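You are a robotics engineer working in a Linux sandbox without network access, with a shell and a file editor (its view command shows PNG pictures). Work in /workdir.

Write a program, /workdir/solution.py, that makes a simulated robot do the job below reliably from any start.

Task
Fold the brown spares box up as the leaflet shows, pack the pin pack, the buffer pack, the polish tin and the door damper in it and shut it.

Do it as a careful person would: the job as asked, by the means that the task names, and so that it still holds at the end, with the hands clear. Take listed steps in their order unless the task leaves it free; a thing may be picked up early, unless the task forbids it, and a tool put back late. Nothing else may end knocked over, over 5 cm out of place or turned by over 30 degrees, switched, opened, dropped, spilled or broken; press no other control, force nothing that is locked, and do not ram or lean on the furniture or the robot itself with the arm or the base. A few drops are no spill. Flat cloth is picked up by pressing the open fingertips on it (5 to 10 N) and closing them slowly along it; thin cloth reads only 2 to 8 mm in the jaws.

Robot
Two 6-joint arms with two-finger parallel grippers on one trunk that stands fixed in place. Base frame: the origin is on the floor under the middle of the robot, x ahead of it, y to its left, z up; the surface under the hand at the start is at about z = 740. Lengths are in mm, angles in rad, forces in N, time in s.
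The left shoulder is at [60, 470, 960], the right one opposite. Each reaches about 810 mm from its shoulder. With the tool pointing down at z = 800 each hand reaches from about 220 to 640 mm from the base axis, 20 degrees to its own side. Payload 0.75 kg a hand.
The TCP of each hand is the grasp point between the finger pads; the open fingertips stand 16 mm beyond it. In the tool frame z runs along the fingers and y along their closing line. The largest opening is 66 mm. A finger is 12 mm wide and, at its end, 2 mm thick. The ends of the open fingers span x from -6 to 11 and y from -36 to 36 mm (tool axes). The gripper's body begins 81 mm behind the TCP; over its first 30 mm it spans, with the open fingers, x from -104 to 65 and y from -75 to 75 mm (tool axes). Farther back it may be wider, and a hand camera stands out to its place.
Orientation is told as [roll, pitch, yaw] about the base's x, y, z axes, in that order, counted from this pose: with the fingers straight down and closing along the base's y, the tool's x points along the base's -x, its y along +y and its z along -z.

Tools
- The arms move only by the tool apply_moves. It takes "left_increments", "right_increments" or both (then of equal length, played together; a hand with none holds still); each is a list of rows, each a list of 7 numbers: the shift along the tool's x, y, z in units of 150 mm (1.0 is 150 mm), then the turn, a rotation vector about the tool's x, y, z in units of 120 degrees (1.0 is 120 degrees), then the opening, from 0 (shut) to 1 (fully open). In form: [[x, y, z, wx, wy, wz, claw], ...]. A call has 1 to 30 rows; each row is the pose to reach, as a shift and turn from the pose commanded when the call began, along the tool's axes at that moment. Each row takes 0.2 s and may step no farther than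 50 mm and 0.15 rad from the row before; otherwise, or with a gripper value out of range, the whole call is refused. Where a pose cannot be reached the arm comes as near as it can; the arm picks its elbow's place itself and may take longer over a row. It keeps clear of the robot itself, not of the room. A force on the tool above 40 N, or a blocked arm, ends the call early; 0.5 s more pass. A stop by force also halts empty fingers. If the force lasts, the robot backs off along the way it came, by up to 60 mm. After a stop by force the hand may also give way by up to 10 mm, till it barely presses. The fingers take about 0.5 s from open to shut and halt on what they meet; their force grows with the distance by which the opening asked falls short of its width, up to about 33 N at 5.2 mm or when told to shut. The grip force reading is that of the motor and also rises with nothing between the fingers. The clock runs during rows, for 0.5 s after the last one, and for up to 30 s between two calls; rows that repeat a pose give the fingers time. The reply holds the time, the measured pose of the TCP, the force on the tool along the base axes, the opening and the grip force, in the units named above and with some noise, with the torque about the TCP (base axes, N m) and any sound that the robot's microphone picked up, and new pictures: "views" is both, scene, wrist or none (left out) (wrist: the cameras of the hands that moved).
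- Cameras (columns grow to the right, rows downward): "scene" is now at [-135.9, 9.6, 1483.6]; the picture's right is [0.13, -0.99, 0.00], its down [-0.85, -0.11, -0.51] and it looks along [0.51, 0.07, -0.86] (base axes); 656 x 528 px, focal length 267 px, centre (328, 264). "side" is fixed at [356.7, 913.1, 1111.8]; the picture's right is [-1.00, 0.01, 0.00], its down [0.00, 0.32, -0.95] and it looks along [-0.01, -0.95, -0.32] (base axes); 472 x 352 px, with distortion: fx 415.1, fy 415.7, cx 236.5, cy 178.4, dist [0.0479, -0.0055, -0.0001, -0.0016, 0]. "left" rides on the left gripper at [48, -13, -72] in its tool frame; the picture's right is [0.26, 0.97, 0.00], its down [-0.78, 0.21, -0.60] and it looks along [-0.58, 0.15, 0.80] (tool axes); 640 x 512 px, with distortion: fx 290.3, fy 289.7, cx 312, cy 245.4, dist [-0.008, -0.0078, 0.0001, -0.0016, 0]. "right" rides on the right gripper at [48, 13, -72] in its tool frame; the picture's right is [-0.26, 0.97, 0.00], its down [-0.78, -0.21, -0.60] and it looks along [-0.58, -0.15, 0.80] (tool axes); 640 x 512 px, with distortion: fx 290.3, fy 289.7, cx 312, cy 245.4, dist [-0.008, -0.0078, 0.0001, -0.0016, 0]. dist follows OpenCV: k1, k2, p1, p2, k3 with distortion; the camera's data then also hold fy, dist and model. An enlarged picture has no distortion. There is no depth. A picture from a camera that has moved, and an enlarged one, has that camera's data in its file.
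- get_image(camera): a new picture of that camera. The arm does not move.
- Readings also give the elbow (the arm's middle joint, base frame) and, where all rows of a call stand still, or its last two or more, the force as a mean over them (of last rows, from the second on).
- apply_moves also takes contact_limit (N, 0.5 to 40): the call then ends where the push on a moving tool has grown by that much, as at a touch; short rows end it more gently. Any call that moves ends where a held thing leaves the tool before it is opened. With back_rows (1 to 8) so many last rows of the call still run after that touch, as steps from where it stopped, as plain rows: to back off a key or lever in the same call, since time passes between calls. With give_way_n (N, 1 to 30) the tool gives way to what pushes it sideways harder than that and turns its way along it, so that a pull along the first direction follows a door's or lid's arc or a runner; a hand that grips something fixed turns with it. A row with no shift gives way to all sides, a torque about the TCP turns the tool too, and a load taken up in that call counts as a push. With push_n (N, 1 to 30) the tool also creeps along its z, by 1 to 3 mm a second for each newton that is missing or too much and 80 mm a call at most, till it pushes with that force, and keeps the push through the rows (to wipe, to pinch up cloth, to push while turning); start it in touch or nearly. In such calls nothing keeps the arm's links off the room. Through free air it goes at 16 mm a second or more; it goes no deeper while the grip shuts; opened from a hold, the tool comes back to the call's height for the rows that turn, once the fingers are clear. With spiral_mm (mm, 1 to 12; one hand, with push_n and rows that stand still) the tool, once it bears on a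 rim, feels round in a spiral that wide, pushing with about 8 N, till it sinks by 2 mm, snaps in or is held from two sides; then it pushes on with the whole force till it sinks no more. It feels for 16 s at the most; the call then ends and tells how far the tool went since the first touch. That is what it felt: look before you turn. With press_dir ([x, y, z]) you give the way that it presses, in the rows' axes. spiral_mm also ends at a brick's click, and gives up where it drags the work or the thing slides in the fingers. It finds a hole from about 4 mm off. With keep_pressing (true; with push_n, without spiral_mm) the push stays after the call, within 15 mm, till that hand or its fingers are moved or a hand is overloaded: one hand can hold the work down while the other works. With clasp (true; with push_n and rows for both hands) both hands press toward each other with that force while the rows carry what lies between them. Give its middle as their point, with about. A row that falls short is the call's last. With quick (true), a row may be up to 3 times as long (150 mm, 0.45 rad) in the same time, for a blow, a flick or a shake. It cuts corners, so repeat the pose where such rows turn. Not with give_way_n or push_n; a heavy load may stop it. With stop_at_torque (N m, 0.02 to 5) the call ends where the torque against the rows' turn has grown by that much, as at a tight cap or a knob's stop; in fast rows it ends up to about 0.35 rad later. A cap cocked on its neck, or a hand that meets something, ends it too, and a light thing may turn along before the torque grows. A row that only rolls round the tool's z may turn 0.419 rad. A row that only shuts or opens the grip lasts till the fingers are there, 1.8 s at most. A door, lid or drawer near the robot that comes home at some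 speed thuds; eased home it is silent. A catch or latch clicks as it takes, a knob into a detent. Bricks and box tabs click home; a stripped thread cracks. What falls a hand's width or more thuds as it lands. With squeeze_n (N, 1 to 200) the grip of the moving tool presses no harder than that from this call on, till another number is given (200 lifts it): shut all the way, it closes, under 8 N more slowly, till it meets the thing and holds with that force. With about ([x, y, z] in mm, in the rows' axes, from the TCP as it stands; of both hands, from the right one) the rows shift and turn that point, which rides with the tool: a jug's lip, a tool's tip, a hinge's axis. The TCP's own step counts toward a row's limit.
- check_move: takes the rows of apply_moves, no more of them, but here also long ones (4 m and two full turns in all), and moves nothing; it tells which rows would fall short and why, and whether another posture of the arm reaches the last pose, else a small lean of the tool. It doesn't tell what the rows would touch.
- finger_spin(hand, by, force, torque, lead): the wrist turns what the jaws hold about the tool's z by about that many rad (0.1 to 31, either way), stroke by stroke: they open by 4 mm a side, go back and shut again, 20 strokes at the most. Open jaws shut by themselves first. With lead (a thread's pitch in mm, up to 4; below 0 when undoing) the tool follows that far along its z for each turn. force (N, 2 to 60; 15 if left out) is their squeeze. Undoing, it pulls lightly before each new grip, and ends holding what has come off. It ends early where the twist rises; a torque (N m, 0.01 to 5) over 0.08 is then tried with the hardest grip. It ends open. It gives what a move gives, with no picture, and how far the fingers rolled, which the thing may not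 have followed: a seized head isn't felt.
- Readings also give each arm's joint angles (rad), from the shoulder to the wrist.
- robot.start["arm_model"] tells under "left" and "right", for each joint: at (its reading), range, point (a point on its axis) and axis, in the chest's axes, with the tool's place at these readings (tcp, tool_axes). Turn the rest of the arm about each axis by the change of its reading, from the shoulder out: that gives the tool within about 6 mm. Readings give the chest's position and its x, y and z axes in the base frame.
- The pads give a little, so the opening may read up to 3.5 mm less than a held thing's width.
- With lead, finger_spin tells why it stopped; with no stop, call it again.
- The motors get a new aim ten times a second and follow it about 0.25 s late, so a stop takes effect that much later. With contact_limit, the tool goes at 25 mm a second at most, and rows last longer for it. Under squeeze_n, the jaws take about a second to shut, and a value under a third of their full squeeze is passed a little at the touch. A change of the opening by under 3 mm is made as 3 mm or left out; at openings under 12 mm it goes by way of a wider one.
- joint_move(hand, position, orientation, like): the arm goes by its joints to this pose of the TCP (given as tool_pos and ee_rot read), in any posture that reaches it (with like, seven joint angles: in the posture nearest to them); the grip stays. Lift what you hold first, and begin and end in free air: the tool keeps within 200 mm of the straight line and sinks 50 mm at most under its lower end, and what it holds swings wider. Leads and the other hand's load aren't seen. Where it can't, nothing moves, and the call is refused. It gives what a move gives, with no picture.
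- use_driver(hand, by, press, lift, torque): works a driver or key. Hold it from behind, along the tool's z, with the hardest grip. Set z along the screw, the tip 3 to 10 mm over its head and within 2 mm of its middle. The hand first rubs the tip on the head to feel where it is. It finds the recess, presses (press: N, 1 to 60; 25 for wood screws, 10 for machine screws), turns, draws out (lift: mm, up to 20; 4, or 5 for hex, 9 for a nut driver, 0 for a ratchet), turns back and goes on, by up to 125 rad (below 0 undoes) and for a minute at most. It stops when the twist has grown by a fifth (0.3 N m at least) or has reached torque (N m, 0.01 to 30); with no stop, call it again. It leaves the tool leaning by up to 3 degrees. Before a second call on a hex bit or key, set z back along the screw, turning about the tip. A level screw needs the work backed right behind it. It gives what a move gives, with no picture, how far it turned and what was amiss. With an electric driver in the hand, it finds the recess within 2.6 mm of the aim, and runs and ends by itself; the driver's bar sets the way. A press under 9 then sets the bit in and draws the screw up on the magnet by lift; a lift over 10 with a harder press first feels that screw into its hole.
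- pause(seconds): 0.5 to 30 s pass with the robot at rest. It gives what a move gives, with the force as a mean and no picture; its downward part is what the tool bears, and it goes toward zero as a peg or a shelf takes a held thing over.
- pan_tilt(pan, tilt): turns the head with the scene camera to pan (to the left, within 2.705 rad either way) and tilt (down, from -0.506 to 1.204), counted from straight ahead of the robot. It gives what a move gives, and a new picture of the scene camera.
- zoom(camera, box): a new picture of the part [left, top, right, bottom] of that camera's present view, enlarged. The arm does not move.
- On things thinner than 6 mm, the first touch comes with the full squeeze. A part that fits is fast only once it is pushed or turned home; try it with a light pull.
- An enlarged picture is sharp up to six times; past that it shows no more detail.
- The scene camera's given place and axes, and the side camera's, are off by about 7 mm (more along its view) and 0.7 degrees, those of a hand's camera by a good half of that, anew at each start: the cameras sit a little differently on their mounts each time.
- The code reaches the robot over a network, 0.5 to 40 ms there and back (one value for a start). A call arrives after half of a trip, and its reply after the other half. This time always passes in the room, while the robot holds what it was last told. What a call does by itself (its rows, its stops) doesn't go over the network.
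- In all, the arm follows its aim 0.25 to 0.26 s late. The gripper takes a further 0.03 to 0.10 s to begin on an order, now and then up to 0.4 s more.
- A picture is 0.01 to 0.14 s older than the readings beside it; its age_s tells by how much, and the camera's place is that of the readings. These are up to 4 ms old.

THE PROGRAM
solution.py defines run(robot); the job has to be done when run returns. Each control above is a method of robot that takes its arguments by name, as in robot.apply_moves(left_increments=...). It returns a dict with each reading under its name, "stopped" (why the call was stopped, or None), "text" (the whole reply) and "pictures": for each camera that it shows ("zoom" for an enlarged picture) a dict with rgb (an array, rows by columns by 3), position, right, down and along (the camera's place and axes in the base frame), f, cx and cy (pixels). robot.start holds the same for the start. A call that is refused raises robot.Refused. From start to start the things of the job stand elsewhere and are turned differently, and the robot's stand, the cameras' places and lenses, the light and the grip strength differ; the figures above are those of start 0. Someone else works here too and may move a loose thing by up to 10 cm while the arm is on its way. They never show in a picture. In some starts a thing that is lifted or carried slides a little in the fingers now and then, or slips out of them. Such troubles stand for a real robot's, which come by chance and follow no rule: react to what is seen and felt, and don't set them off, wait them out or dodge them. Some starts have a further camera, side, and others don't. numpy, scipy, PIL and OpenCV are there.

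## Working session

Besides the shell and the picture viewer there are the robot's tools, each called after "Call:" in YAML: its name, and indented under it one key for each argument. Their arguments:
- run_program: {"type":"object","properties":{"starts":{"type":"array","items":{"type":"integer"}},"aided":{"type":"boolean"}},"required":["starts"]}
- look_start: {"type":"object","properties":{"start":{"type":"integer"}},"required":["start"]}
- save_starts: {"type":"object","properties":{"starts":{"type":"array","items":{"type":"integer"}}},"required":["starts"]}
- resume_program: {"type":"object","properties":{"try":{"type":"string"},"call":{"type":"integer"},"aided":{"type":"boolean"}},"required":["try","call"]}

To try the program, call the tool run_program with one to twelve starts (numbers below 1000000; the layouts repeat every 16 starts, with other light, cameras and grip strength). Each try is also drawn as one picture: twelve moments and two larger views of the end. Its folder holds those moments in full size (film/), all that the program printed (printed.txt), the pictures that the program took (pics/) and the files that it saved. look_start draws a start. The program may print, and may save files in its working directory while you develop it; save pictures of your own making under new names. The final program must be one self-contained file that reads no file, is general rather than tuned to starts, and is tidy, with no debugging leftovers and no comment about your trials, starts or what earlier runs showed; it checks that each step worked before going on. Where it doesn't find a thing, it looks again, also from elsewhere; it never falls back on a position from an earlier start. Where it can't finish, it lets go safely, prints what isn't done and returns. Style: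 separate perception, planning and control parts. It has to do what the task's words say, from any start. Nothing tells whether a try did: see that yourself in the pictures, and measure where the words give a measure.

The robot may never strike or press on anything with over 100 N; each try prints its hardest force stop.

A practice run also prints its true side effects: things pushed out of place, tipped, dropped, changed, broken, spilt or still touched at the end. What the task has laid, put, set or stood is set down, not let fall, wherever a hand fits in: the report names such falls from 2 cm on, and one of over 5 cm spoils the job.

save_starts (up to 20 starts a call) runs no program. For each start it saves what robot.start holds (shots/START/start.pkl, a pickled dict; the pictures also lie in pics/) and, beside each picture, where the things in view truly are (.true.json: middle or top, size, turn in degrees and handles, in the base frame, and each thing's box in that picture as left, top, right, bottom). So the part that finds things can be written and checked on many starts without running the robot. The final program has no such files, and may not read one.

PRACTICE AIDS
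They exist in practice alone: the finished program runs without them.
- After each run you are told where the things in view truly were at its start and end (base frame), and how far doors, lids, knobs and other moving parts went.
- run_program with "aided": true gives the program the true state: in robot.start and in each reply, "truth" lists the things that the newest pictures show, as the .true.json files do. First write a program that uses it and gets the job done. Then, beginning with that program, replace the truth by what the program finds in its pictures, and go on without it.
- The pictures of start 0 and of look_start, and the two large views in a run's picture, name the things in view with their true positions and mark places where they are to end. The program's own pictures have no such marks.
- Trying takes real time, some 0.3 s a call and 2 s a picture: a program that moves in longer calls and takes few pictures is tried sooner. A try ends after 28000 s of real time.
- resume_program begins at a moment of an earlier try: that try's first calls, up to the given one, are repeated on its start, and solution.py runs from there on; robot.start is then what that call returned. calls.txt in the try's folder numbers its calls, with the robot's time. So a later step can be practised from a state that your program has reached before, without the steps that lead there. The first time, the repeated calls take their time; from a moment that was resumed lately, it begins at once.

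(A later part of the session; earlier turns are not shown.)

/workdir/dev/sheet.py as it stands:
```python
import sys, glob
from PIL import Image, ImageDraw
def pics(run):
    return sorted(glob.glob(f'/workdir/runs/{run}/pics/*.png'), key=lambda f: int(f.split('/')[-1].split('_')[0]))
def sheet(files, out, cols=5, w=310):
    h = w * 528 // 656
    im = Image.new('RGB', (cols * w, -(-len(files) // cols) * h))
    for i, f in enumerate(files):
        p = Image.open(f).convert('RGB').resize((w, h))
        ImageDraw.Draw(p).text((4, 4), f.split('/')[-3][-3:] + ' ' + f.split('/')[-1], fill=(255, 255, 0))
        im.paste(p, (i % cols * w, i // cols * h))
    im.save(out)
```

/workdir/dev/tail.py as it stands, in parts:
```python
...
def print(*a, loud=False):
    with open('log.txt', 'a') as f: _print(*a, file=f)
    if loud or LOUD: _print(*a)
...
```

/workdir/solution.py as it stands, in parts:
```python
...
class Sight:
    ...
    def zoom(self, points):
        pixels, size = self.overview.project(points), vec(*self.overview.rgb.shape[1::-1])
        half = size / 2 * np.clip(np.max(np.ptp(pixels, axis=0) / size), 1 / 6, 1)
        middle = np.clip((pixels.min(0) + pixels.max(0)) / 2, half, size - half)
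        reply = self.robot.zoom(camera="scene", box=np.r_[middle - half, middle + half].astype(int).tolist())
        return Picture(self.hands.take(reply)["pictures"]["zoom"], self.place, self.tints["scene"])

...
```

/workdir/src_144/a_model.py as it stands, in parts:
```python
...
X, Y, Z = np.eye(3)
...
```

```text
truly, at the start (base frame, mm): brown spares box middle [437.0, -202.0, 741.0], turned -163.0 degrees; pin pack middle [584.0, 97.0, 750.0], turned -29.0 degrees; brown spares box inside top [437.0, -204.0, 743.0], turned -163.0 degrees; buffer pack middle [325.0, 53.0, 749.0], turned -166.0 degrees; polish tin middle [408.0, 277.0, 749.0], turned 101.0 degrees; door damper middle [499.0, 204.0, 748.0], turned -148.0 degrees; brown spares box right side middle [320.0, -237.0, 741.0], turned to 0.0 degrees (shut 90.0, open 0.0); brown spares box front wall middle [406.0, -99.0, 741.0], turned to -0.0 degrees (shut 90.0, open 0.0); brown spares box right front ear middle [289.0, -134.0, 741.0], turned to -0.0 degrees (shut 90.0, open 0.0); brown spares box wall top middle [398.0, -71.0, 741.0], turned to -0.0 degrees (shut 90.0, open 0.0); brown spares box inner wall middle [390.0, -44.0, 741.0], turned to -0.0 degrees (shut 90.0, open 0.0); brown spares box back wall middle [467.0, -305.0, 741.0], turned to -0.0 degrees (shut 90.0, open 0.0); brown spares box right back ear middle [350.0, -339.0, 741.0], turned to 0.0 degrees (shut 90.0, open 0.0); brown spares box left side middle [554.0, -167.0, 741.0], turned to 0.0 degrees (shut 90.0, open 0.0); brown spares box left front ear middle [523.0, -64.0, 741.0], turned to -0.0 degrees (shut 90.0, open 0.0); brown spares box left back ear middle [584.0, -270.0, 741.0], turned to 0.0 degrees (shut 90.0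, open 0.0)
truly, at the end (base frame, mm): brown spares box middle [381.0, 50.0, 741.0], turned 180.0 degrees; pin pack middle [421.0, 70.0, 753.0], turned -90.0 degrees; brown spares box inside top [381.0, 48.0, 743.0], turned 180.0 degrees; buffer pack middle [347.0, 72.0, 752.0], turned 89.0 degrees; polish tin middle [422.0, 7.0, 752.0], turned 36.0 degrees; door damper middle [342.0, 12.0, 751.0], turned -180.0 degrees; brown spares box wall top middle [381.0, 128.0, 793.0], turned to 83.8 degrees (shut 90.0, open 0.0); brown spares box front wall middle [381.0, 132.0, 767.0], turned to 89.5 degrees (shut 90.0, open 0.0); brown spares box right front ear middle [314.0, 128.0, 767.0], turned to 89.6 degrees (shut 90.0, open 0.0); brown spares box inner wall middle [381.0, 124.0, 768.0], turned to 95.3 degrees (shut 90.0, open 0.0); brown spares box lid flap middle [381.0, 120.0, 766.0], turned to 85.5 degrees (shut 90.0, open 0.0); brown spares box left front ear middle [449.0, 128.0, 767.0], turned to 89.6 degrees (shut 90.0, open 0.0)
truly, parts that move: brown spares box right side turns from 90 (shut) to 0 (open) degrees: 0 at the start, 0 to 157.9 on the way, 90 at the end; brown spares box front wall turns from 90 (shut) to 0 (open) degrees: -0 at the start, -0 to 90.5 on the way, 89.5 at the end; brown spares box right front ear turns from 90 (shut) to 0 (open) degrees: -0 at the start, -68.9 to 149.4 on the way, 89.6 at the end; brown spares box wall top turns from 90 (shut) to 0 (open) degrees: -0 at the start, -0.1 to 97.9 on the way, 83.8 at the end; brown spares box inner wall turns from 90 (shut) to 0 (open) degrees: -0 at the start, -1.5 to 109.3 on the way, 95.3 at the end; brown spares box back wall turns from 90 (shut) to 0 (open) degrees: -0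 at the start, -0.5 to 90.6 on the way, 87.7 at the end; brown spares box right back ear turns from 90 (shut) to 0 (open) degrees: 0 at the start, -68.9 to 158.4 on the way, 89.7 at the end; brown spares box left side turns from 90 (shut) to 0 (open) degrees: 0 at the start, 0 to 156.7 on the way, 89.9 at the end
The box is folded, packed and shut.

start 302: the program ran to its end; ended at 1277 s after 783 calls; force stops 0; side effects: none; picture: runs/147_start302/film.png
truly, at the start (base frame, mm): brown spares box middle [274.0, -219.0, 741.0], turned 171.0 degrees; pin pack middle [258.0, 187.0, 750.0], turned 56.0 degrees; brown spares box inside top [273.0, -221.0, 743.0], turned 171.0 degrees; buffer pack middle [333.0, 53.0, 749.0], turned 57.0 degrees; polish tin middle [379.0, 201.0, 749.0], turned -129.0 degrees; door damper middle [465.0, 9.0, 748.0], turned 137.0 degrees; brown spares box left side middle [394.0, -239.0, 741.0], turned to 0.0 degrees (shut 90.0, open 0.0); brown spares box left front ear middle [411.0, -132.0, 741.0], turned to -0.0 degrees (shut 90.0, open 0.0); brown spares box left back ear middle [377.0, -344.0, 741.0], turned to 0.0 degrees (shut 90.0, open 0.0); brown spares box front wall middle [290.0, -113.0, 741.0], turned to -0.0 degrees (shut 90.0, open 0.0); brown spares box back wall middle [257.0, -325.0, 741.0], turned to -0.0 degrees (shut 90.0, open 0.0); brown spares box wall top middle [295.0, -85.0, 741.0], turned to -0.0 degrees (shut 90.0, open 0.0); brown spares box inner wall middle [299.0, -57.0, 741.0], turned to -0.0 degrees (shut 90.0, open 0.0); brown spares box right side middle [153.0, -200.0, 741.0], turned to 0.0 degrees (shut 90.0, open 0.0); brown spares box right front ear middle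 [170.0, -94.0, 741.0], turned to -0.0 degrees (shut 90.0, open 0.0); brown spares box left lid wing middle [350.0, -447.0, 741.0], turned to 0.0 degrees (shut 90.0, open 0.0)
truly, at the end (base frame, mm): brown spares box middle [378.0, 54.0, 741.0], turned -179.0 degrees; pin pack middle [416.0, 79.0, 753.0], turned 91.0 degrees; brown spares box inside top [378.0, 52.0, 743.0], turned -179.0 degrees; buffer pack middle [344.0, 78.0, 752.0], turned 90.0 degrees; polish tin middle [419.0, 15.0, 752.0], turned -173.0 degrees; door damper middle [338.0, 18.0, 751.0], turned -179.0 degrees; brown spares box wall top middle [377.0, 132.0, 793.0], turned to 82.8 degrees (shut 90.0, open 0.0); brown spares box front wall middle [377.0, 136.0, 767.0], turned to 89.5 degrees (shut 90.0, open 0.0); brown spares box right front ear middle [310.0, 131.0, 767.0], turned to 89.6 degrees (shut 90.0, open 0.0); brown spares box inner wall middle [377.0, 129.0, 768.0], turned to 96.3 degrees (shut 90.0, open 0.0); brown spares box lid flap middle [377.0, 124.0, 765.0], turned to 85.1 degrees (shut 90.0, open 0.0); brown spares box left front ear middle [444.0, 133.0, 767.0], turned to 89.6 degrees (shut 90.0, open 0.0)
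truly, parts that move: brown spares box left side turns from 90 (shut) to 0 (open) degrees: 0 at the start, 0 to 147.9 on the way, 89.5 at the end; brown spares box left front ear turns from 90 (shut) to 0 (open) degrees: -0 at the start, -32.4 to 147.6 on the way, 89.6 at the end; brown spares box left back ear turns from 90 (shut) to 0 (open) degrees: 0 at the start, -32.4 to 156.3 on the way, 89.5 at the end; brown spares box front wall turns from 90 (shut) to 0 (open) degrees: -0 at the start, -0 to 90.6 on the way, 89.5 at the end; brown spares box back wall turns from 90 (shut) to 0 (open) degrees: -0 at the start, -0.7 to 90.6 on the way, 87.7 at the end; brown spares box wall top turns from 90 (shut) to 0 (open) degrees: -0 at the start, -0.1 to 97.5 on the way, 82.8 at the end; brown spares box inner wall turns from 90 (shut) to 0 (open) degrees: -0 at the start, -0.1 to 108.7 on the way, 96.3 at the end; brown spares box right side turns from 90 (shut) to 0 (open) degrees: 0 at the start, 0 to 155.3 on the way, 90 at the end
The box is folded, packed and shut.

start 303: the program ran to its end; ended at 1280 s after 762 calls; force stops 0; side effects: none; picture: runs/147_start303/film.png
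truly, at the start (base frame, mm): brown spares box middle [400.0, -226.0, 741.0], turned -175.0 degrees; pin pack middle [499.0, 120.0, 750.0], turned -170.0 degrees; brown spares box inside top [400.0, -228.0, 743.0], turned -175.0 degrees; buffer pack middle [404.0, 95.0, 749.0], turned 66.0 degrees; polish tin middle [538.0, 20.0, 749.0], turned 140.0 degrees; door damper middle [277.0, 32.0, 748.0], turned -40.0 degrees; brown spares box front wall middle [391.0, -120.0, 741.0], turned to -0.0 degrees (shut 90.0, open 0.0); brown spares box wall top middle [388.0, -91.0, 741.0], turned to -0.0 degrees (shut 90.0, open 0.0); brown spares box right side middle [278.0, -237.0, 741.0], turned to 0.0 degrees (shut 90.0, open 0.0); brown spares box right front ear middle [269.0, -130.0, 741.0], turned to -0.0 degrees (shut 90.0, open 0.0); brown spares box inner wall middle [386.0, -63.0, 741.0], turned to -0.0 degrees (shut 90.0, open 0.0); brown spares box back wall middle [409.0, -333.0, 741.0], turned to -0.0 degrees (shut 90.0, open 0.0); brown spares box left side middle [521.0, -216.0, 741.0], turned to 0.0 degrees (shut 90.0, open 0.0); brown spares box left front ear middle [512.0, -109.0, 741.0], turned to -0.0 degrees (shut 90.0, open 0.0); brown spares box right back ear middle [287.0, -343.0, 741.0], turned to 0.0 degrees (shut 90.0, open 0.0); brown spares box left back ear middle [530.0, -323.0, 741.0], turned to 0.0 degrees (shut 90.0, open 0.0)
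truly, at the end (base frame, mm): brown spares box middle [384.0, 51.0, 741.0], turned -180.0 degrees; pin pack middle [421.0, 73.0, 753.0], turned 90.0 degrees; brown spares box inside top [384.0, 49.0, 743.0], turned -180.0 degrees; buffer pack middle [348.0, 76.0, 752.0], turned 91.0 degrees; polish tin middle [421.0, 10.0, 752.0], turned 99.0 degrees; door damper middle [360.0, 14.0, 751.0], turned 1.0 degrees; brown spares box wall top middle [384.0, 130.0, 793.0], turned to 84.4 degrees (shut 90.0, open 0.0); brown spares box front wall middle [384.0, 133.0, 767.0], turned to 89.5 degrees (shut 90.0, open 0.0); brown spares box right front ear middle [317.0, 129.0, 767.0], turned to 89.6 degrees (shut 90.0, open 0.0); brown spares box inner wall middle [384.0, 126.0, 768.0], turned to 94.7 degrees (shut 90.0, open 0.0); brown spares box lid flap middle [384.0, 121.0, 766.0], turned to 85.6 degrees (shut 90.0, open 0.0); leaflet middle [691.0, -297.0, 873.0], turned -85.0 degrees; brown spares box left front ear middle [451.0, 130.0, 767.0], turned to 89.6 degrees (shut 90.0, open 0.0)
truly, parts that move: brown spares box front wall turns from 90 (shut) to 0 (open) degrees: -0 at the start, -0 to 90.5 on the way, 89.5 at the end; brown spares box wall top turns from 90 (shut) to 0 (open) degrees: -0 at the start, -0.1 to 98.3 on the way, 84.4 at the end; brown spares box right side turns from 90 (shut) to 0 (open) degrees: 0 at the start, 0 to 157.6 on the way, 90 at the end; brown spares box right front ear turns from 90 (shut) to 0 (open) degrees: -0 at the start, -67.9 to 150.2 on the way, 89.6 at the end; brown spares box inner wall turns from 90 (shut) to 0 (open) degrees: -0 at the start, -1.5 to 109.3 on the way, 94.7 at the end; brown spares box back wall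 turns from 90 (shut) to 0 (open) degrees: -0 at the start, -0.5 to 90.5 on the way, 87.7 at the end; brown spares box left side turns from 90 (shut) to 0 (open) degrees: 0 at the start, 0 to 158.9 on the way, 90 at the end; brown spares box left front ear turns from 90 (shut) to 0 (open) degrees: -0 at the start, -71.9 to 147.7 on the way, 89.6 at the end
The box is folded, packed and shut.

start 304: the program ran to its end; ended at 1141 s after 653 calls; force stops 0; side effects: none; picture: runs/147_start304/film.png
truly, at the start (base frame, mm): brown spares box middle [424.0, -42.0, 741.0], turned -151.0 degrees; pin pack middle [620.0, 323.0, 750.0], turned -163.0 degrees; brown spares box inside top [425.0, -44.0, 743.0], turned -151.0 degrees; buffer pack middle [471.0, 300.0, 749.0], turned -161.0 degrees; polish tin middle [359.0, 349.0, 749.0], turned -180.0 degrees; door damper middle [298.0, 216.0, 748.0], turned -108.0 degrees; brown spares box right front ear middle [265.0, -7.0, 741.0], turned to -0.0 degrees (shut 90.0, open 0.0); brown spares box right side middle [317.0, -101.0, 741.0], turned to 0.0 degrees (shut 90.0, open 0.0); brown spares box front wall middle [373.0, 52.0, 741.0], turned to -0.0 degrees (shut 90.0, open 0.0); brown spares box wall top middle [359.0, 77.0, 741.0], turned to -0.0 degrees (shut 90.0, open 0.0); brown spares box inner wall middle [345.0, 102.0, 741.0], turned to -0.0 degrees (shut 90.0, open 0.0); brown spares box left front ear middle [480.0, 111.0, 741.0], turned to -0.0 degrees (shut 90.0, open 0.0); brown spares box right back ear middle [368.0, -195.0, 741.0], turned to 0.0 degrees (shut 90.0, open 0.0); brown spares box back wall middle [476.0, -136.0, 741.0], turned to -0.0 degrees (shut 90.0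, open 0.0); brown spares box left side middle [531.0, 16.0, 741.0], turned to 0.0 degrees (shut 90.0, open 0.0); brown spares box right lid wing middle [428.0, -282.0, 741.0], turned to 0.0 degrees (shut 90.0, open 0.0)
truly, at the end (base frame, mm): brown spares box middle [384.0, 54.0, 741.0], turned 180.0 degrees; pin pack middle [422.0, 75.0, 753.0], turned -90.0 degrees; brown spares box inside top [384.0, 52.0, 743.0], turned 180.0 degrees; buffer pack middle [349.0, 77.0, 752.0], turned -91.0 degrees; polish tin middle [421.0, 9.0, 752.0], turned 104.0 degrees; door damper middle [344.0, 15.0, 751.0], turned 180.0 degrees; brown spares box wall top middle [384.0, 133.0, 793.0], turned to 82.9 degrees (shut 90.0, open 0.0); brown spares box right front ear middle [317.0, 133.0, 767.0], turned to 89.6 degrees (shut 90.0, open 0.0); brown spares box front wall middle [384.0, 136.0, 767.0], turned to 89.5 degrees (shut 90.0, open 0.0); brown spares box inner wall middle [384.0, 129.0, 768.0], turned to 96.2 degrees (shut 90.0, open 0.0); brown spares box lid flap middle [384.0, 124.0, 765.0], turned to 85.3 degrees (shut 90.0, open 0.0); brown spares box left front ear middle [451.0, 132.0, 767.0], turned to 89.6 degrees (shut 90.0, open 0.0)
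truly, parts that move: brown spares box right front ear turns from 90 (shut) to 0 (open) degrees: -0 at the start, -60 to 148 on the way, 89.6 at the end; brown spares box right side turns from 90 (shut) to 0 (open) degrees: 0 at the start, 0 to 155.2 on the way, 90 at the end; brown spares box front wall turns from 90 (shut) to 0 (open) degrees: -0 at the start, -0 to 90.6 on the way, 89.5 at the end; brown spares box wall top turns from 90 (shut) to 0 (open) degrees: -0 at the start, -0.1 to 98.4 on the way, 82.9 at the end; brown spares box inner wall turns from 90 (shut) to 0 (open) degrees: -0 at the start, -1.5 to 108.6 on the way, 96.2 at the end; brown spares box left front ear turns from 90 (shut) to 0 (open) degrees: -0 at the start, -69.7 to 143.3 on the way, 89.6 at the end; brown spares box right back ear turns from 90 (shut) to 0 (open) degrees: 0 at the start, -59.9 to 159.3 on the way, 90 at the end; brown spares box back wall turns from 90 (shut) to 0 (open) degrees: -0 at the start, -0.5 to 90.6 on the way, 87.8 at the end
The box is folded, packed and shut.

start 305: the program ran to its end; ended at 1253 s after 744 calls; force stops 0; side effects: none; picture: runs/147_start305/film.png
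truly, at the start (base frame, mm): brown spares box middle [428.0, -180.0, 741.0], turned 144.0 degrees; pin pack middle [264.0, 53.0, 750.0], turned 93.0 degrees; brown spares box inside top [427.0, -182.0, 743.0], turned 144.0 degrees; buffer pack middle [455.0, 206.0, 749.0], turned -80.0 degrees; polish tin middle [558.0, 123.0, 749.0], turned 39.0 degrees; door damper middle [317.0, 166.0, 748.0], turned -116.0 degrees; brown spares box back wall middle [365.0, -267.0, 741.0], turned to -0.0 degrees (shut 90.0, open 0.0); brown spares box right side middle [330.0, -108.0, 741.0], turned to 0.0 degrees (shut 90.0, open 0.0); brown spares box right back ear middle [267.0, -195.0, 741.0], turned to 0.0 degrees (shut 90.0, open 0.0); brown spares box front wall middle [492.0, -94.0, 741.0], turned to -0.0 degrees (shut 90.0, open 0.0); brown spares box right front ear middle [393.0, -22.0, 741.0], turned to -0.0 degrees (shut 90.0, open 0.0); brown spares box left side middle [527.0, -252.0, 741.0], turned to 0.0 degrees (shut 90.0, open 0.0); brown spares box lid middle [305.0, -349.0, 741.0], turned to 0.0 degrees (shut 90.0, open 0.0); brown spares box left back ear middle [464.0, -339.0, 741.0], turned to 0.0 degrees (shut 90.0, open 0.0); brown spares box wall top middle [509.0, -70.0, 741.0], turned to -0.0 degrees (shut 90.0, open 0.0); brown spares box right lid wing middle [213.0, -286.0, 741.0], turned to 0.0 degrees (shut 90.0, open 0.0)
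truly, at the end (base frame, mm): brown spares box middle [376.0, 54.0, 741.0], turned -179.0 degrees; pin pack middle [413.0, 74.0, 753.0], turned 91.0 degrees; brown spares box inside top [376.0, 52.0, 743.0], turned -179.0 degrees; buffer pack middle [339.0, 75.0, 752.0], turned -88.0 degrees; polish tin middle [415.0, 12.0, 752.0], turned -7.0 degrees; door damper middle [356.0, 16.0, 751.0], turned 1.0 degrees; brown spares box wall top middle [375.0, 132.0, 793.0], turned to 82.9 degrees (shut 90.0, open 0.0); brown spares box front wall middle [375.0, 136.0, 767.0], turned to 89.5 degrees (shut 90.0, open 0.0); brown spares box right front ear middle [308.0, 131.0, 767.0], turned to 89.6 degrees (shut 90.0, open 0.0); brown spares box inner wall middle [375.0, 128.0, 768.0], turned to 96.3 degrees (shut 90.0, open 0.0); brown spares box lid flap middle [375.0, 124.0, 766.0], turned to 85.3 degrees (shut 90.0, open 0.0); brown spares box left front ear middle [442.0, 133.0, 767.0], turned to 89.6 degrees (shut 90.0, open 0.0)
truly, parts that move: brown spares box back wall turns from 90 (shut) to 0 (open) degrees: -0 at the start, -0.6 to 90.6 on the way, 87.7 at the end; brown spares box right side turns from 90 (shut) to 0 (open) degrees: 0 at the start, 0 to 157.4 on the way, 90 at the end; brown spares box right back ear turns from 90 (shut) to 0 (open) degrees: 0 at the start, -67 to 159 on the way, 89.5 at the end; brown spares box front wall turns from 90 (shut) to 0 (open) degrees: -0 at the start, -0 to 90.5 on the way, 89.5 at the end; brown spares box right front ear turns from 90 (shut) to 0 (open) degrees: -0 at the start, -67 to 148.6 on the way, 89.6 at the end; brown spares box left side turns from 90 (shut) to 0 (open) degrees: 0 at the start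, 0 to 154.4 on the way, 90 at the end; brown spares box lid turns from 90 (shut) to 0 (open) degrees: 0 at the start, 0 to 94.4 on the way, 94.4 at the end; brown spares box left back ear turns from 90 (shut) to 0 (open) degrees: 0 at the start, -56.4 to 156.3 on the way, 89.7 at the end
The box is folded, packed and shut.

start 306: the program ran to its end; ended at 1256 s after 735 calls; force stops 0; side effects: none; picture: runs/147_start306/film.png
truly, at the start (base frame, mm): brown spares box middle [350.0, -142.0, 741.0], turned 154.0 degrees; pin pack middle [330.0, 299.0, 750.0], turned -95.0 degrees; brown spares box inside top [349.0, -143.0, 743.0], turned 154.0 degrees; buffer pack middle [385.0, 211.0, 749.0], turned 172.0 degrees; polish tin middle [567.0, 201.0, 749.0], turned -142.0 degrees; door damper middle [501.0, 111.0, 748.0], turned -82.0 degrees; brown spares box right side middle [240.0, -88.0, 741.0], turned to 0.0 degrees (shut 90.0, open 0.0); brown spares box right front ear middle [288.0, 9.0, 741.0], turned to -0.0 degrees (shut 90.0, open 0.0); brown spares box front wall middle [397.0, -45.0, 741.0], turned to -0.0 degrees (shut 90.0, open 0.0); brown spares box wall top middle [410.0, -19.0, 741.0], turned to -0.0 degrees (shut 90.0, open 0.0); brown spares box right back ear middle [193.0, -184.0, 741.0], turned to 0.0 degrees (shut 90.0, open 0.0); brown spares box inner wall middle [422.0, 6.0, 741.0], turned to -0.0 degrees (shut 90.0, open 0.0); brown spares box back wall middle [302.0, -238.0, 741.0], turned to -0.0 degrees (shut 90.0, open 0.0); brown spares box left side middle [459.0, -196.0, 741.0], turned to 0.0 degrees (shut 90.0, open 0.0); brown spares box left front ear middle [507.0, -99.0, 741.0], turned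 to -0.0 degrees (shut 90.0, open 0.0); brown spares box right lid wing middle [155.0, -283.0, 741.0], turned to 0.0 degrees (shut 90.0, open 0.0)
truly, at the end (base frame, mm): brown spares box middle [382.0, 51.0, 741.0], turned -180.0 degrees; pin pack middle [420.0, 71.0, 753.0], turned -89.0 degrees; brown spares box inside top [382.0, 50.0, 743.0], turned -180.0 degrees; buffer pack middle [343.0, 74.0, 752.0], turned 90.0 degrees; polish tin middle [420.0, 7.0, 752.0], turned 158.0 degrees; door damper middle [358.0, 14.0, 751.0], turned 0.0 degrees; brown spares box wall top middle [381.0, 130.0, 793.0], turned to 82.8 degrees (shut 90.0, open 0.0); brown spares box front wall middle [381.0, 133.0, 767.0], turned to 89.5 degrees (shut 90.0, open 0.0); brown spares box right front ear middle [314.0, 130.0, 767.0], turned to 89.6 degrees (shut 90.0, open 0.0); brown spares box inner wall middle [381.0, 126.0, 768.0], turned to 96.3 degrees (shut 90.0, open 0.0); brown spares box lid flap middle [381.0, 122.0, 765.0], turned to 85.3 degrees (shut 90.0, open 0.0); brown spares box left front ear middle [449.0, 130.0, 767.0], turned to 89.6 degrees (shut 90.0, open 0.0)
truly, parts that move: brown spares box right side turns from 90 (shut) to 0 (open) degrees: 0 at the start, 0 to 156.7 on the way, 90 at the end; brown spares box right front ear turns from 90 (shut) to 0 (open) degrees: -0 at the start, -64.8 to 149.2 on the way, 89.6 at the end; brown spares box front wall turns from 90 (shut) to 0 (open) degrees: -0 at the start, -0 to 90.5 on the way, 89.5 at the end; brown spares box wall top turns from 90 (shut) to 0 (open) degrees: -0 at the start, -0.1 to 98 on the way, 82.8 at the end; brown spares box right back ear turns from 90 (shut) to 0 (open) degrees: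 0 at the start, -64.7 to 159 on the way, 89.7 at the end; brown spares box inner wall turns from 90 (shut) to 0 (open) degrees: -0 at the start, -1.6 to 109.6 on the way, 96.3 at the end; brown spares box back wall turns from 90 (shut) to 0 (open) degrees: -0 at the start, -0.3 to 90.6 on the way, 87.7 at the end; brown spares box left side turns from 90 (shut) to 0 (open) degrees: 0 at the start, 0 to 155.4 on the way, 89.9 at the end
The box is folded, packed and shut.

start 307: the program ran to its end; ended at 1396 s after 813 calls; force stops 1, the hardest at 40 N; side effects: none; picture: runs/147_start307/film.png
truly, at the start (base frame, mm): brown spares box middle [438.0, -248.0, 741.0], turned 162.0 degrees; pin pack middle [305.0, 23.0, 750.0], turned 34.0 degrees; brown spares box inside top [437.0, -249.0, 743.0], turned 162.0 degrees; buffer pack middle [573.0, 131.0, 749.0], turned -164.0 degrees; polish tin middle [444.0, 21.0, 749.0], turned 174.0 degrees; door damper middle [626.0, -145.0, 748.0], turned -61.0 degrees; brown spares box right front ear middle [356.0, -107.0, 741.0], turned to -0.0 degrees (shut 90.0, open 0.0); brown spares box right side middle [322.0, -209.0, 741.0], turned to 0.0 degrees (shut 90.0, open 0.0); brown spares box right back ear middle [289.0, -311.0, 741.0], turned to 0.0 degrees (shut 90.0, open 0.0); brown spares box back wall middle [404.0, -350.0, 741.0], turned to -0.0 degrees (shut 90.0, open 0.0); brown spares box inner wall middle [490.0, -92.0, 741.0], turned to -0.0 degrees (shut 90.0, open 0.0); brown spares box wall top middle [481.0, -119.0, 741.0], turned to -0.0 degrees (shut 90.0, open 0.0); brown spares box right lid wing middle [265.0, -414.0, 741.0], turned to 0.0 degrees (shut 90.0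, open 0.0); brown spares box front wall middle [472.0, -146.0, 741.0], turned to -0.0 degrees (shut 90.0, open 0.0); brown spares box lid middle [372.0, -446.0, 741.0], turned to 0.0 degrees (shut 90.0, open 0.0); brown spares box left side middle [554.0, -286.0, 741.0], turned to 0.0 degrees (shut 90.0, open 0.0)
truly, at the end (base frame, mm): brown spares box middle [388.0, 47.0, 741.0], turned -180.0 degrees; pin pack middle [427.0, 68.0, 753.0], turned 91.0 degrees; brown spares box inside top [388.0, 45.0, 743.0], turned -180.0 degrees; buffer pack middle [351.0, 70.0, 752.0], turned -89.0 degrees; polish tin middle [424.0, 7.0, 752.0], turned 124.0 degrees; door damper middle [349.0, 13.0, 751.0], turned -179.0 degrees; brown spares box wall top middle [387.0, 125.0, 793.0], turned to 83.4 degrees (shut 90.0, open 0.0); brown spares box front wall middle [387.0, 128.0, 767.0], turned to 89.5 degrees (shut 90.0, open 0.0); brown spares box right front ear middle [320.0, 124.0, 767.0], turned to 89.6 degrees (shut 90.0, open 0.0); brown spares box inner wall middle [387.0, 121.0, 768.0], turned to 95.7 degrees (shut 90.0, open 0.0); brown spares box lid flap middle [387.0, 117.0, 765.0], turned to 85.3 degrees (shut 90.0, open 0.0); brown spares box left front ear middle [455.0, 125.0, 767.0], turned to 89.6 degrees (shut 90.0, open 0.0)
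truly, parts that move: brown spares box right front ear turns from 90 (shut) to 0 (open) degrees: -0 at the start, -68.3 to 149.4 on the way, 89.6 at the end; brown spares box right side turns from 90 (shut) to 0 (open) degrees: 0 at the start, 0 to 157.8 on the way, 90 at the end; brown spares box right back ear turns from 90 (shut) to 0 (open) degrees: 0 at the start, -68.3 to 156.5 on the way, 89.8 at the end; brown spares box back wall turns from 90 (shut) to 0 (open) degrees: -0 at the start, -0.6 to 90.5 on the way, 87.7 at the end; brown spares box inner wall turns from 90 (shut) to 0 (open) degrees: -0 at the start, -1.6 to 108.9 on the way, 95.7 at the end; brown spares box wall top turns from 90 (shut) to 0 (open) degrees: -0 at the start, -0.2 to 98.3 on the way, 83.4 at the end; brown spares box right lid wing turns from 90 (shut) to 0 (open) degrees: 0 at the start, 0 to 172 on the way, 101.5 at the end; brown spares box front wall turns from 90 (shut) to 0 (open) degrees: -0 at the start, -0 to 90.5 on the way, 89.5 at the end
The box is folded, packed and shut.

start 308: the program ran to its end; ended at 1238 s after 739 calls; force stops 0; side effects: none; picture: runs/147_start308/film.png
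truly, at the start (base frame, mm): brown spares box middle [395.0, -44.0, 741.0], turned 160.0 degrees; pin pack middle [475.0, 360.0, 750.0], turned 58.0 degrees; brown spares box inside top [394.0, -46.0, 743.0], turned 160.0 degrees; buffer pack middle [547.0, 159.0, 749.0], turned 21.0 degrees; polish tin middle [581.0, 347.0, 749.0], turned -162.0 degrees; door damper middle [348.0, 187.0, 748.0], turned -25.0 degrees; brown spares box right side middle [280.0, -2.0, 741.0], turned to 0.0 degrees (shut 90.0, open 0.0); brown spares box right back ear middle [243.0, -102.0, 741.0], turned to 0.0 degrees (shut 90.0, open 0.0); brown spares box back wall middle [357.0, -145.0, 741.0], turned to -0.0 degrees (shut 90.0, open 0.0); brown spares box right front ear middle [317.0, 99.0, 741.0], turned to -0.0 degrees (shut 90.0, open 0.0); brown spares box inner wall middle [451.0, 110.0, 741.0], turned to -0.0 degrees (shut 90.0, open 0.0); brown spares box right lid wing middle [216.0, -205.0, 741.0], turned to 0.0 degrees (shut 90.0, open 0.0); brown spares box wall top middle [442.0, 83.0, 741.0], turned to -0.0 degrees (shut 90.0, open 0.0); brown spares box front wall middle [432.0, 56.0, 741.0], turned to -0.0 degrees (shut 90.0, open 0.0); brown spares box lid middle [322.0, -241.0, 741.0], turned to -0.0 degrees (shut 90.0, open 0.0); brown spares box left side middle [509.0, -87.0, 741.0], turned to 0.0 degrees (shut 90.0, open 0.0)
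truly, at the end (base frame, mm): brown spares box middle [383.0, 43.0, 741.0], turned 180.0 degrees; pin pack middle [422.0, 64.0, 753.0], turned 89.0 degrees; brown spares box inside top [383.0, 41.0, 743.0], turned 180.0 degrees; buffer pack middle [350.0, 65.0, 752.0], turned 90.0 degrees; polish tin middle [421.0, 2.0, 752.0], turned 124.0 degrees; door damper middle [356.0, 7.0, 751.0], turned 0.0 degrees; brown spares box wall top middle [383.0, 122.0, 793.0], turned to 83.2 degrees (shut 90.0, open 0.0); brown spares box front wall middle [383.0, 125.0, 767.0], turned to 89.5 degrees (shut 90.0, open 0.0); brown spares box right front ear middle [316.0, 122.0, 767.0], turned to 89.6 degrees (shut 90.0, open 0.0); brown spares box inner wall middle [383.0, 118.0, 768.0], turned to 95.9 degrees (shut 90.0, open 0.0); brown spares box lid flap middle [383.0, 113.0, 765.0], turned to 85.2 degrees (shut 90.0, open 0.0); brown spares box left front ear middle [450.0, 121.0, 767.0], turned to 89.6 degrees (shut 90.0, open 0.0)
truly, parts that move: brown spares box right side turns from 90 (shut) to 0 (open) degrees: 0 at the start, 0 to 158.4 on the way, 90.2 at the end; brown spares box right back ear turns from 90 (shut) to 0 (open) degrees: 0 at the start, -70.4 to 160.4 on the way, 89.5 at the end; brown spares box back wall turns from 90 (shut) to 0 (open) degrees: -0 at the start, -0.6 to 90.6 on the way, 87.7 at the end; brown spares box right front ear turns from 90 (shut) to 0 (open) degrees: -0 at the start, -70.4 to 149.7 on the way, 89.6 at the end; brown spares box inner wall turns from 90 (shut) to 0 (open) degrees: -0 at the start, -1.6 to 109.3 on the way, 95.9 at the end; brown spares box right lid wing turns from 90 (shut) to 0 (open) degrees: 0 at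 the start, 0 to 171.7 on the way, 101.4 at the end; brown spares box wall top turns from 90 (shut) to 0 (open) degrees: -0 at the start, -0.1 to 97.6 on the way, 83.2 at the end; brown spares box front wall turns from 90 (shut) to 0 (open) degrees: -0 at the start, -0 to 90.5 on the way, 89.5 at the end
The box is folded, packed and shut.

start 309: the program ran to its end; ended at 1227 s after 723 calls; force stops 0; side effects: none; picture: runs/147_start309/film.png
truly, at the start (base frame, mm): brown spares box middle [416.0, -169.0, 741.0], turned -162.0 degrees; pin pack middle [567.0, 215.0, 750.0], turned -64.0 degrees; brown spares box inside top [416.0, -171.0, 743.0], turned -162.0 degrees; buffer pack middle [430.0, 109.0, 749.0], turned -111.0 degrees; polish tin middle [561.0, 129.0, 749.0], turned -4.0 degrees; door damper middle [598.0, 32.0, 748.0], turned -105.0 degrees; brown spares box inner wall middle [366.0, -12.0, 741.0], turned to -0.0 degrees (shut 90.0, open 0.0); brown spares box wall top middle [374.0, -39.0, 741.0], turned to -0.0 degrees (shut 90.0, open 0.0); brown spares box right front ear middle [267.0, -104.0, 741.0], turned to -0.0 degrees (shut 90.0, open 0.0); brown spares box left front ear middle [499.0, -30.0, 741.0], turned to -0.0 degrees (shut 90.0, open 0.0); brown spares box front wall middle [383.0, -67.0, 741.0], turned to -0.0 degrees (shut 90.0, open 0.0); brown spares box right side middle [299.0, -206.0, 741.0], turned to 0.0 degrees (shut 90.0, open 0.0); brown spares box right back ear middle [332.0, -308.0, 741.0], turned to 0.0 degrees (shut 90.0, open 0.0); brown spares box back wall middle [448.0, -271.0, 741.0], turned to -0.0 degrees (shut 90.0, open 0.0); brown spares box left side middle [532.0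, -132.0, 741.0], turned to 0.0 degrees (shut 90.0, open 0.0)
truly, at the end (base frame, mm): brown spares box middle [387.0, 50.0, 741.0], turned -180.0 degrees; pin pack middle [425.0, 74.0, 753.0], turned -90.0 degrees; brown spares box inside top [387.0, 48.0, 743.0], turned -180.0 degrees; buffer pack middle [351.0, 71.0, 752.0], turned -90.0 degrees; polish tin middle [425.0, 10.0, 752.0], turned -59.0 degrees; door damper middle [364.0, 13.0, 751.0], turned 0.0 degrees; brown spares box wall top middle [387.0, 128.0, 793.0], turned to 83.9 degrees (shut 90.0, open 0.0); brown spares box front wall middle [387.0, 131.0, 767.0], turned to 89.5 degrees (shut 90.0, open 0.0); brown spares box right front ear middle [319.0, 128.0, 767.0], turned to 89.6 degrees (shut 90.0, open 0.0); brown spares box inner wall middle [387.0, 124.0, 768.0], turned to 95.2 degrees (shut 90.0, open 0.0); brown spares box lid flap middle [387.0, 120.0, 766.0], turned to 85.5 degrees (shut 90.0, open 0.0); brown spares box left front ear middle [454.0, 128.0, 767.0], turned to 89.6 degrees (shut 90.0, open 0.0)
truly, parts that move: brown spares box inner wall turns from 90 (shut) to 0 (open) degrees: -0 at the start, -1.5 to 109.1 on the way, 95.2 at the end; brown spares box wall top turns from 90 (shut) to 0 (open) degrees: -0 at the start, -0.1 to 97.8 on the way, 83.9 at the end; brown spares box right front ear turns from 90 (shut) to 0 (open) degrees: -0 at the start, -68.1 to 146.6 on the way, 89.6 at the end; brown spares box left front ear turns from 90 (shut) to 0 (open) degrees: -0 at the start, -71.5 to 144.3 on the way, 89.6 at the end; brown spares box front wall turns from 90 (shut) to 0 (open) degrees: -0 at the start, -0 to 90.6 on the way, 89.5 at the end; brown spares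 box right side turns from 90 (shut) to 0 (open) degrees: 0 at the start, 0 to 157.7 on the way, 90 at the end; brown spares box right back ear turns from 90 (shut) to 0 (open) degrees: 0 at the start, -68.1 to 158 on the way, 89.8 at the end; brown spares box back wall turns from 90 (shut) to 0 (open) degrees: -0 at the start, -0.4 to 90.5 on the way, 87.7 at the end
The box is folded, packed and shut.
```

```bash
cd /workdir; cp solution.py dev/solution_147.py; PYTHONPATH=dev python3 - <<'EOF'
import glob
from sheet import *
fs=[]
for s in range(298,310):
    z=sorted(glob.glob(f'/workdir/runs/147_start{s}/pics/*zoom.png'),key=lambda f:int(f.split('/')[-1].split('_')[0]))
    fs.append(z[-1]); print(s,len(z),z[-1].split('/')[-1])
sheet(fs,'/tmp/ends147.png',4,400)
EOF
ls runs/147_start307 runs/147_start307/film; grep -v "apply_moves$\|zoom$\|get_image$\|pause$" runs/147_start307/calls.txt | head
```

```text
298 90 806_zoom.png
299 80 716_zoom.png
300 108 878_zoom.png
301 92 800_zoom.png
302 101 841_zoom.png
303 92 821_zoom.png
304 86 709_zoom.png
305 95 802_zoom.png
306 86 793_zoom.png
307 98 872_zoom.png
308 95 797_zoom.png
309 91 781_zoom.png
runs/147_start307:
calls.txt
film
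film.png
pics
printed.txt
solution.py

runs/147_start307/film:
00_0s.png
01_38s.png
02_94s.png
03_145s.png
04_211s.png
05_328s.png
06_463s.png
07_715s.png
08_849s.png
09_996s.png
10_1232s.png
11_1396s.png
2 3.6 s joint_move
3 4.4 s joint_move
4 5.5 s pan_tilt
447 791.6 s joint_move
448 792.4 s joint_move
```

View /tmp/ends147.png

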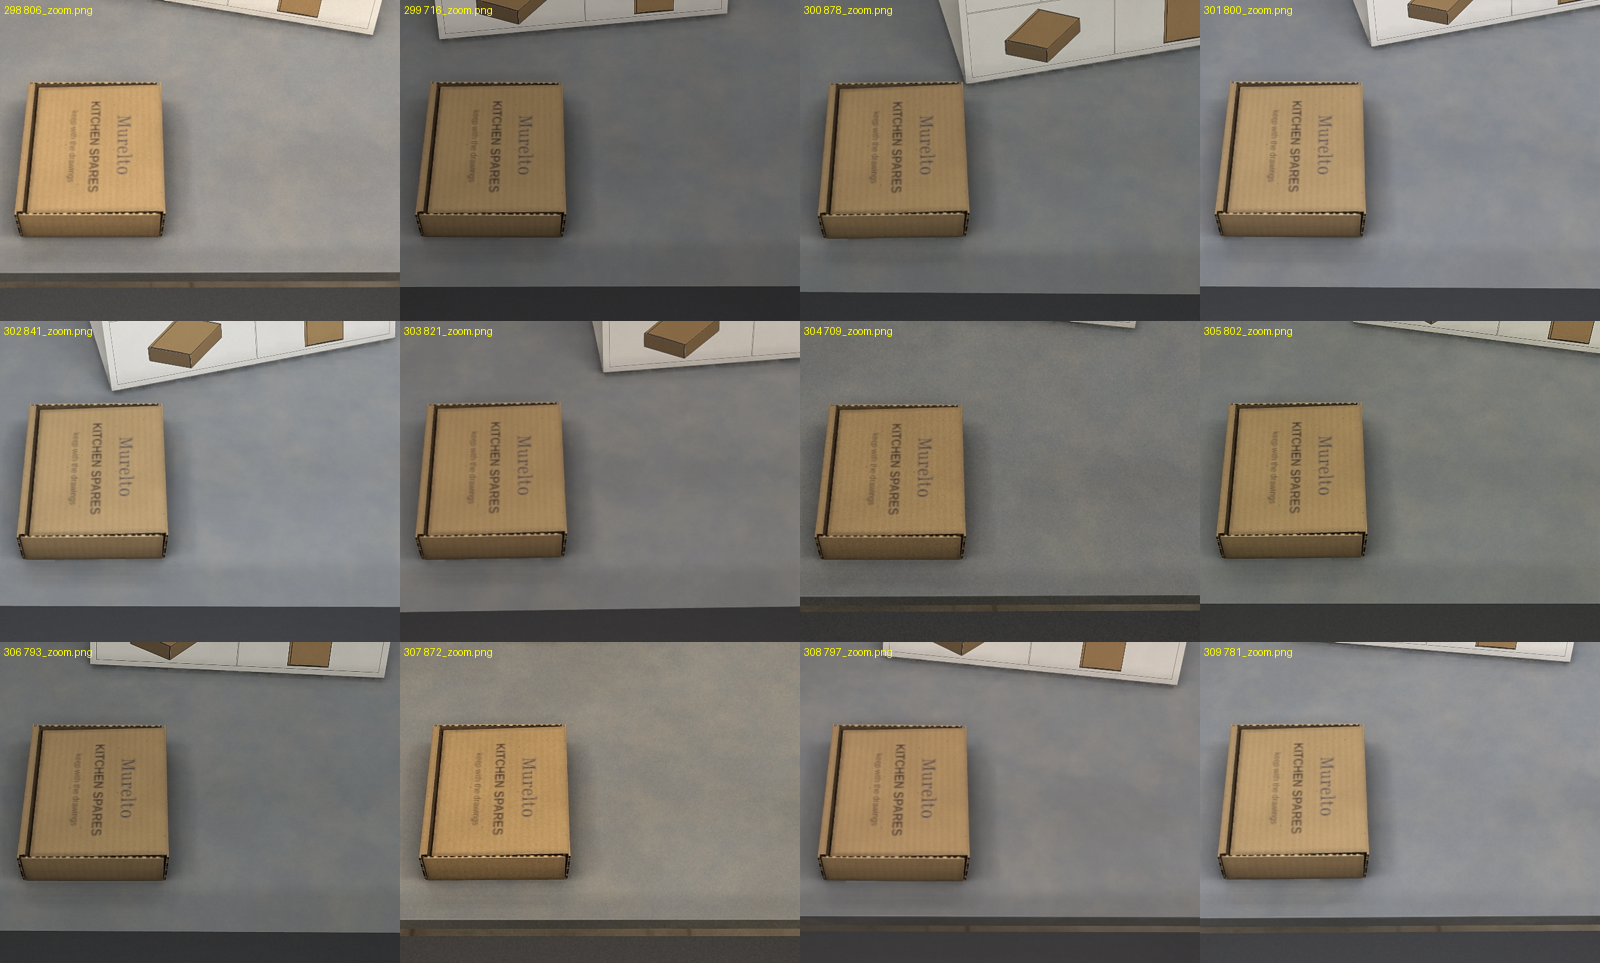

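```bash
cd /workdir && python3 - <<'EOF'
import re
code={'apply_moves':'a','zoom':'Z','get_image':'G','pause':'p','joint_move':'J','pan_tilt':'T'}
for s in range(298,310):
    L=[l.split() for l in open(f'/workdir/runs/147_start{s}/calls.txt') if l[0].isdigit()]
    seq=''.join(code.get(l[3],'?') for l in L)
    insp=[m.start()+1 for m in re.finditer(r'Z(a+G){2,}',seq) if m.start()>62]
    print(s,len(seq),'hand pictures after survey',seq[62:].count('G'),'multi-view',insp,'joint',[i+1 for i,c in enumerate(seq) if c=='J' and i>10])
    if s==307: print(seq[395:470])
EOF
ls runs/147_start307/pics/*.png | sed 's/.*\///' | sort -n | awk -F_ '$1>430 && $1<560' | tr '\n' ' '; sed -n 430,452p runs/147_start307/calls.txt | tr '\n' '|'
```

```text
298 747 hand pictures after survey 5 multi-view [] joint []
299 661 hand pictures after survey 4 multi-view [] joint []
300 818 hand pictures after survey 9 multi-view [] joint []
301 744 hand pictures after survey 6 multi-view [] joint []
302 783 hand pictures after survey 8 multi-view [] joint []
303 762 hand pictures after survey 8 multi-view [] joint []
304 653 hand pictures after survey 4 multi-view [] joint []
305 744 hand pictures after survey 6 multi-view [] joint []
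306 735 hand pictures after survey 5 multi-view [] joint [398, 399]
307 813 hand pictures after survey 7 multi-view [] joint [447, 448]
aaaaaaaaaaaaaaaaaaaaZZaZaaaaaaaaaaaaaaaaaaaaaaaaaaaJJZaaaaaaaaaaaaZZaZaaaaa
308 739 hand pictures after survey 9 multi-view [437] joint []
309 723 hand pictures after survey 6 multi-view [] joint []
432_zoom.png 463_zoom.png 464_zoom.png 466_zoom.png 497_zoom.png 511_zoom.png 512_zoom.png 514_zoom.png 541_zoom.png 542_zoom.png 543_zoom.png 546_right.png 430 762.3 s apply_moves|431 763.6 s apply_moves|432 765.0 s apply_moves|433 767.0 s apply_moves|434 768.4 s apply_moves|435 770.7 s apply_moves|436 773.1 s apply_moves|437 775.2 s apply_moves|438 776.4 s apply_moves|439 777.5 s apply_moves|440 778.7 s apply_moves|441 780.6 s apply_moves|442 781.8 s apply_moves|443 782.9 s apply_moves|444 784.5 s apply_moves|445 786.4 s apply_moves|446 790.8 s apply_moves|447 791.6 s joint_move|448 792.4 s joint_move|449 792.4 s zoom|450 804.6 s apply_moves|451 805.8 s apply_moves|452 806.5 s apply_moves|
```

```bash
cd /workdir && PYTHONPATH=dev python3 - <<'EOF'
import glob
from sheet import *
def pics(s):
    return sorted(glob.glob(f'/workdir/runs/147_start{s}/pics/*.png'),key=lambda f:int(f.split('/')[-1].split('_')[0]))
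def by_call(s):
    L=[l.split() for l in open(f'/workdir/runs/147_start{s}/calls.txt') if l[0].isdigit()]
    calls=[int(l[0]) for l in L if l[3] in('zoom','get_image')]
    P=[f for f in pics(s) if 'zoom' in f or (('left' in f or 'right' in f) and not f.split('/')[-1].startswith('000'))]
    print(s,len(calls),len(P)); return list(zip(calls[-len(P):],P[-len(calls):]))
fs=[]
for s,lo,hi in ((307,410,500),(308,405,470),(306,360,440)):
    got=[(c,f) for c,f in by_call(s) if lo<=c<=hi]; print([(c,f.split('/')[-1]) for c,f in got])
    if s==308: got=[g for g in got][:12]
    else: got=got[:6]
    fs+=[f for c,f in got]
sheet(fs,'/tmp/odd147.png',6,300)
EOF
```

```text
307 121 121
[(416, '463_zoom.png'), (417, '464_zoom.png'), (419, '466_zoom.png'), (449, '497_zoom.png'), (462, '511_zoom.png'), (463, '512_zoom.png'), (465, '514_zoom.png'), (491, '541_zoom.png'), (492, '542_zoom.png'), (493, '543_zoom.png'), (496, '546_right.png')]
308 120 120
[(413, '461_zoom.png'), (414, '462_zoom.png'), (415, '463_zoom.png'), (416, '464_zoom.png'), (419, '467_left.png'), (434, '482_zoom.png'), (435, '483_zoom.png'), (436, '484_zoom.png'), (437, '486_zoom.png'), (440, '489_left.png'), (443, '492_left.png'), (446, '495_left.png'), (449, '498_zoom.png'), (450, '499_zoom.png'), (451, '500_zoom.png'), (454, '503_left.png')]
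306 107 107
[(360, '405_zoom.png'), (362, '407_zoom.png'), (400, '447_zoom.png'), (401, '448_zoom.png'), (403, '450_zoom.png'), (425, '473_zoom.png'), (426, '474_zoom.png'), (427, '476_zoom.png'), (429, '478_zoom.png')]
```

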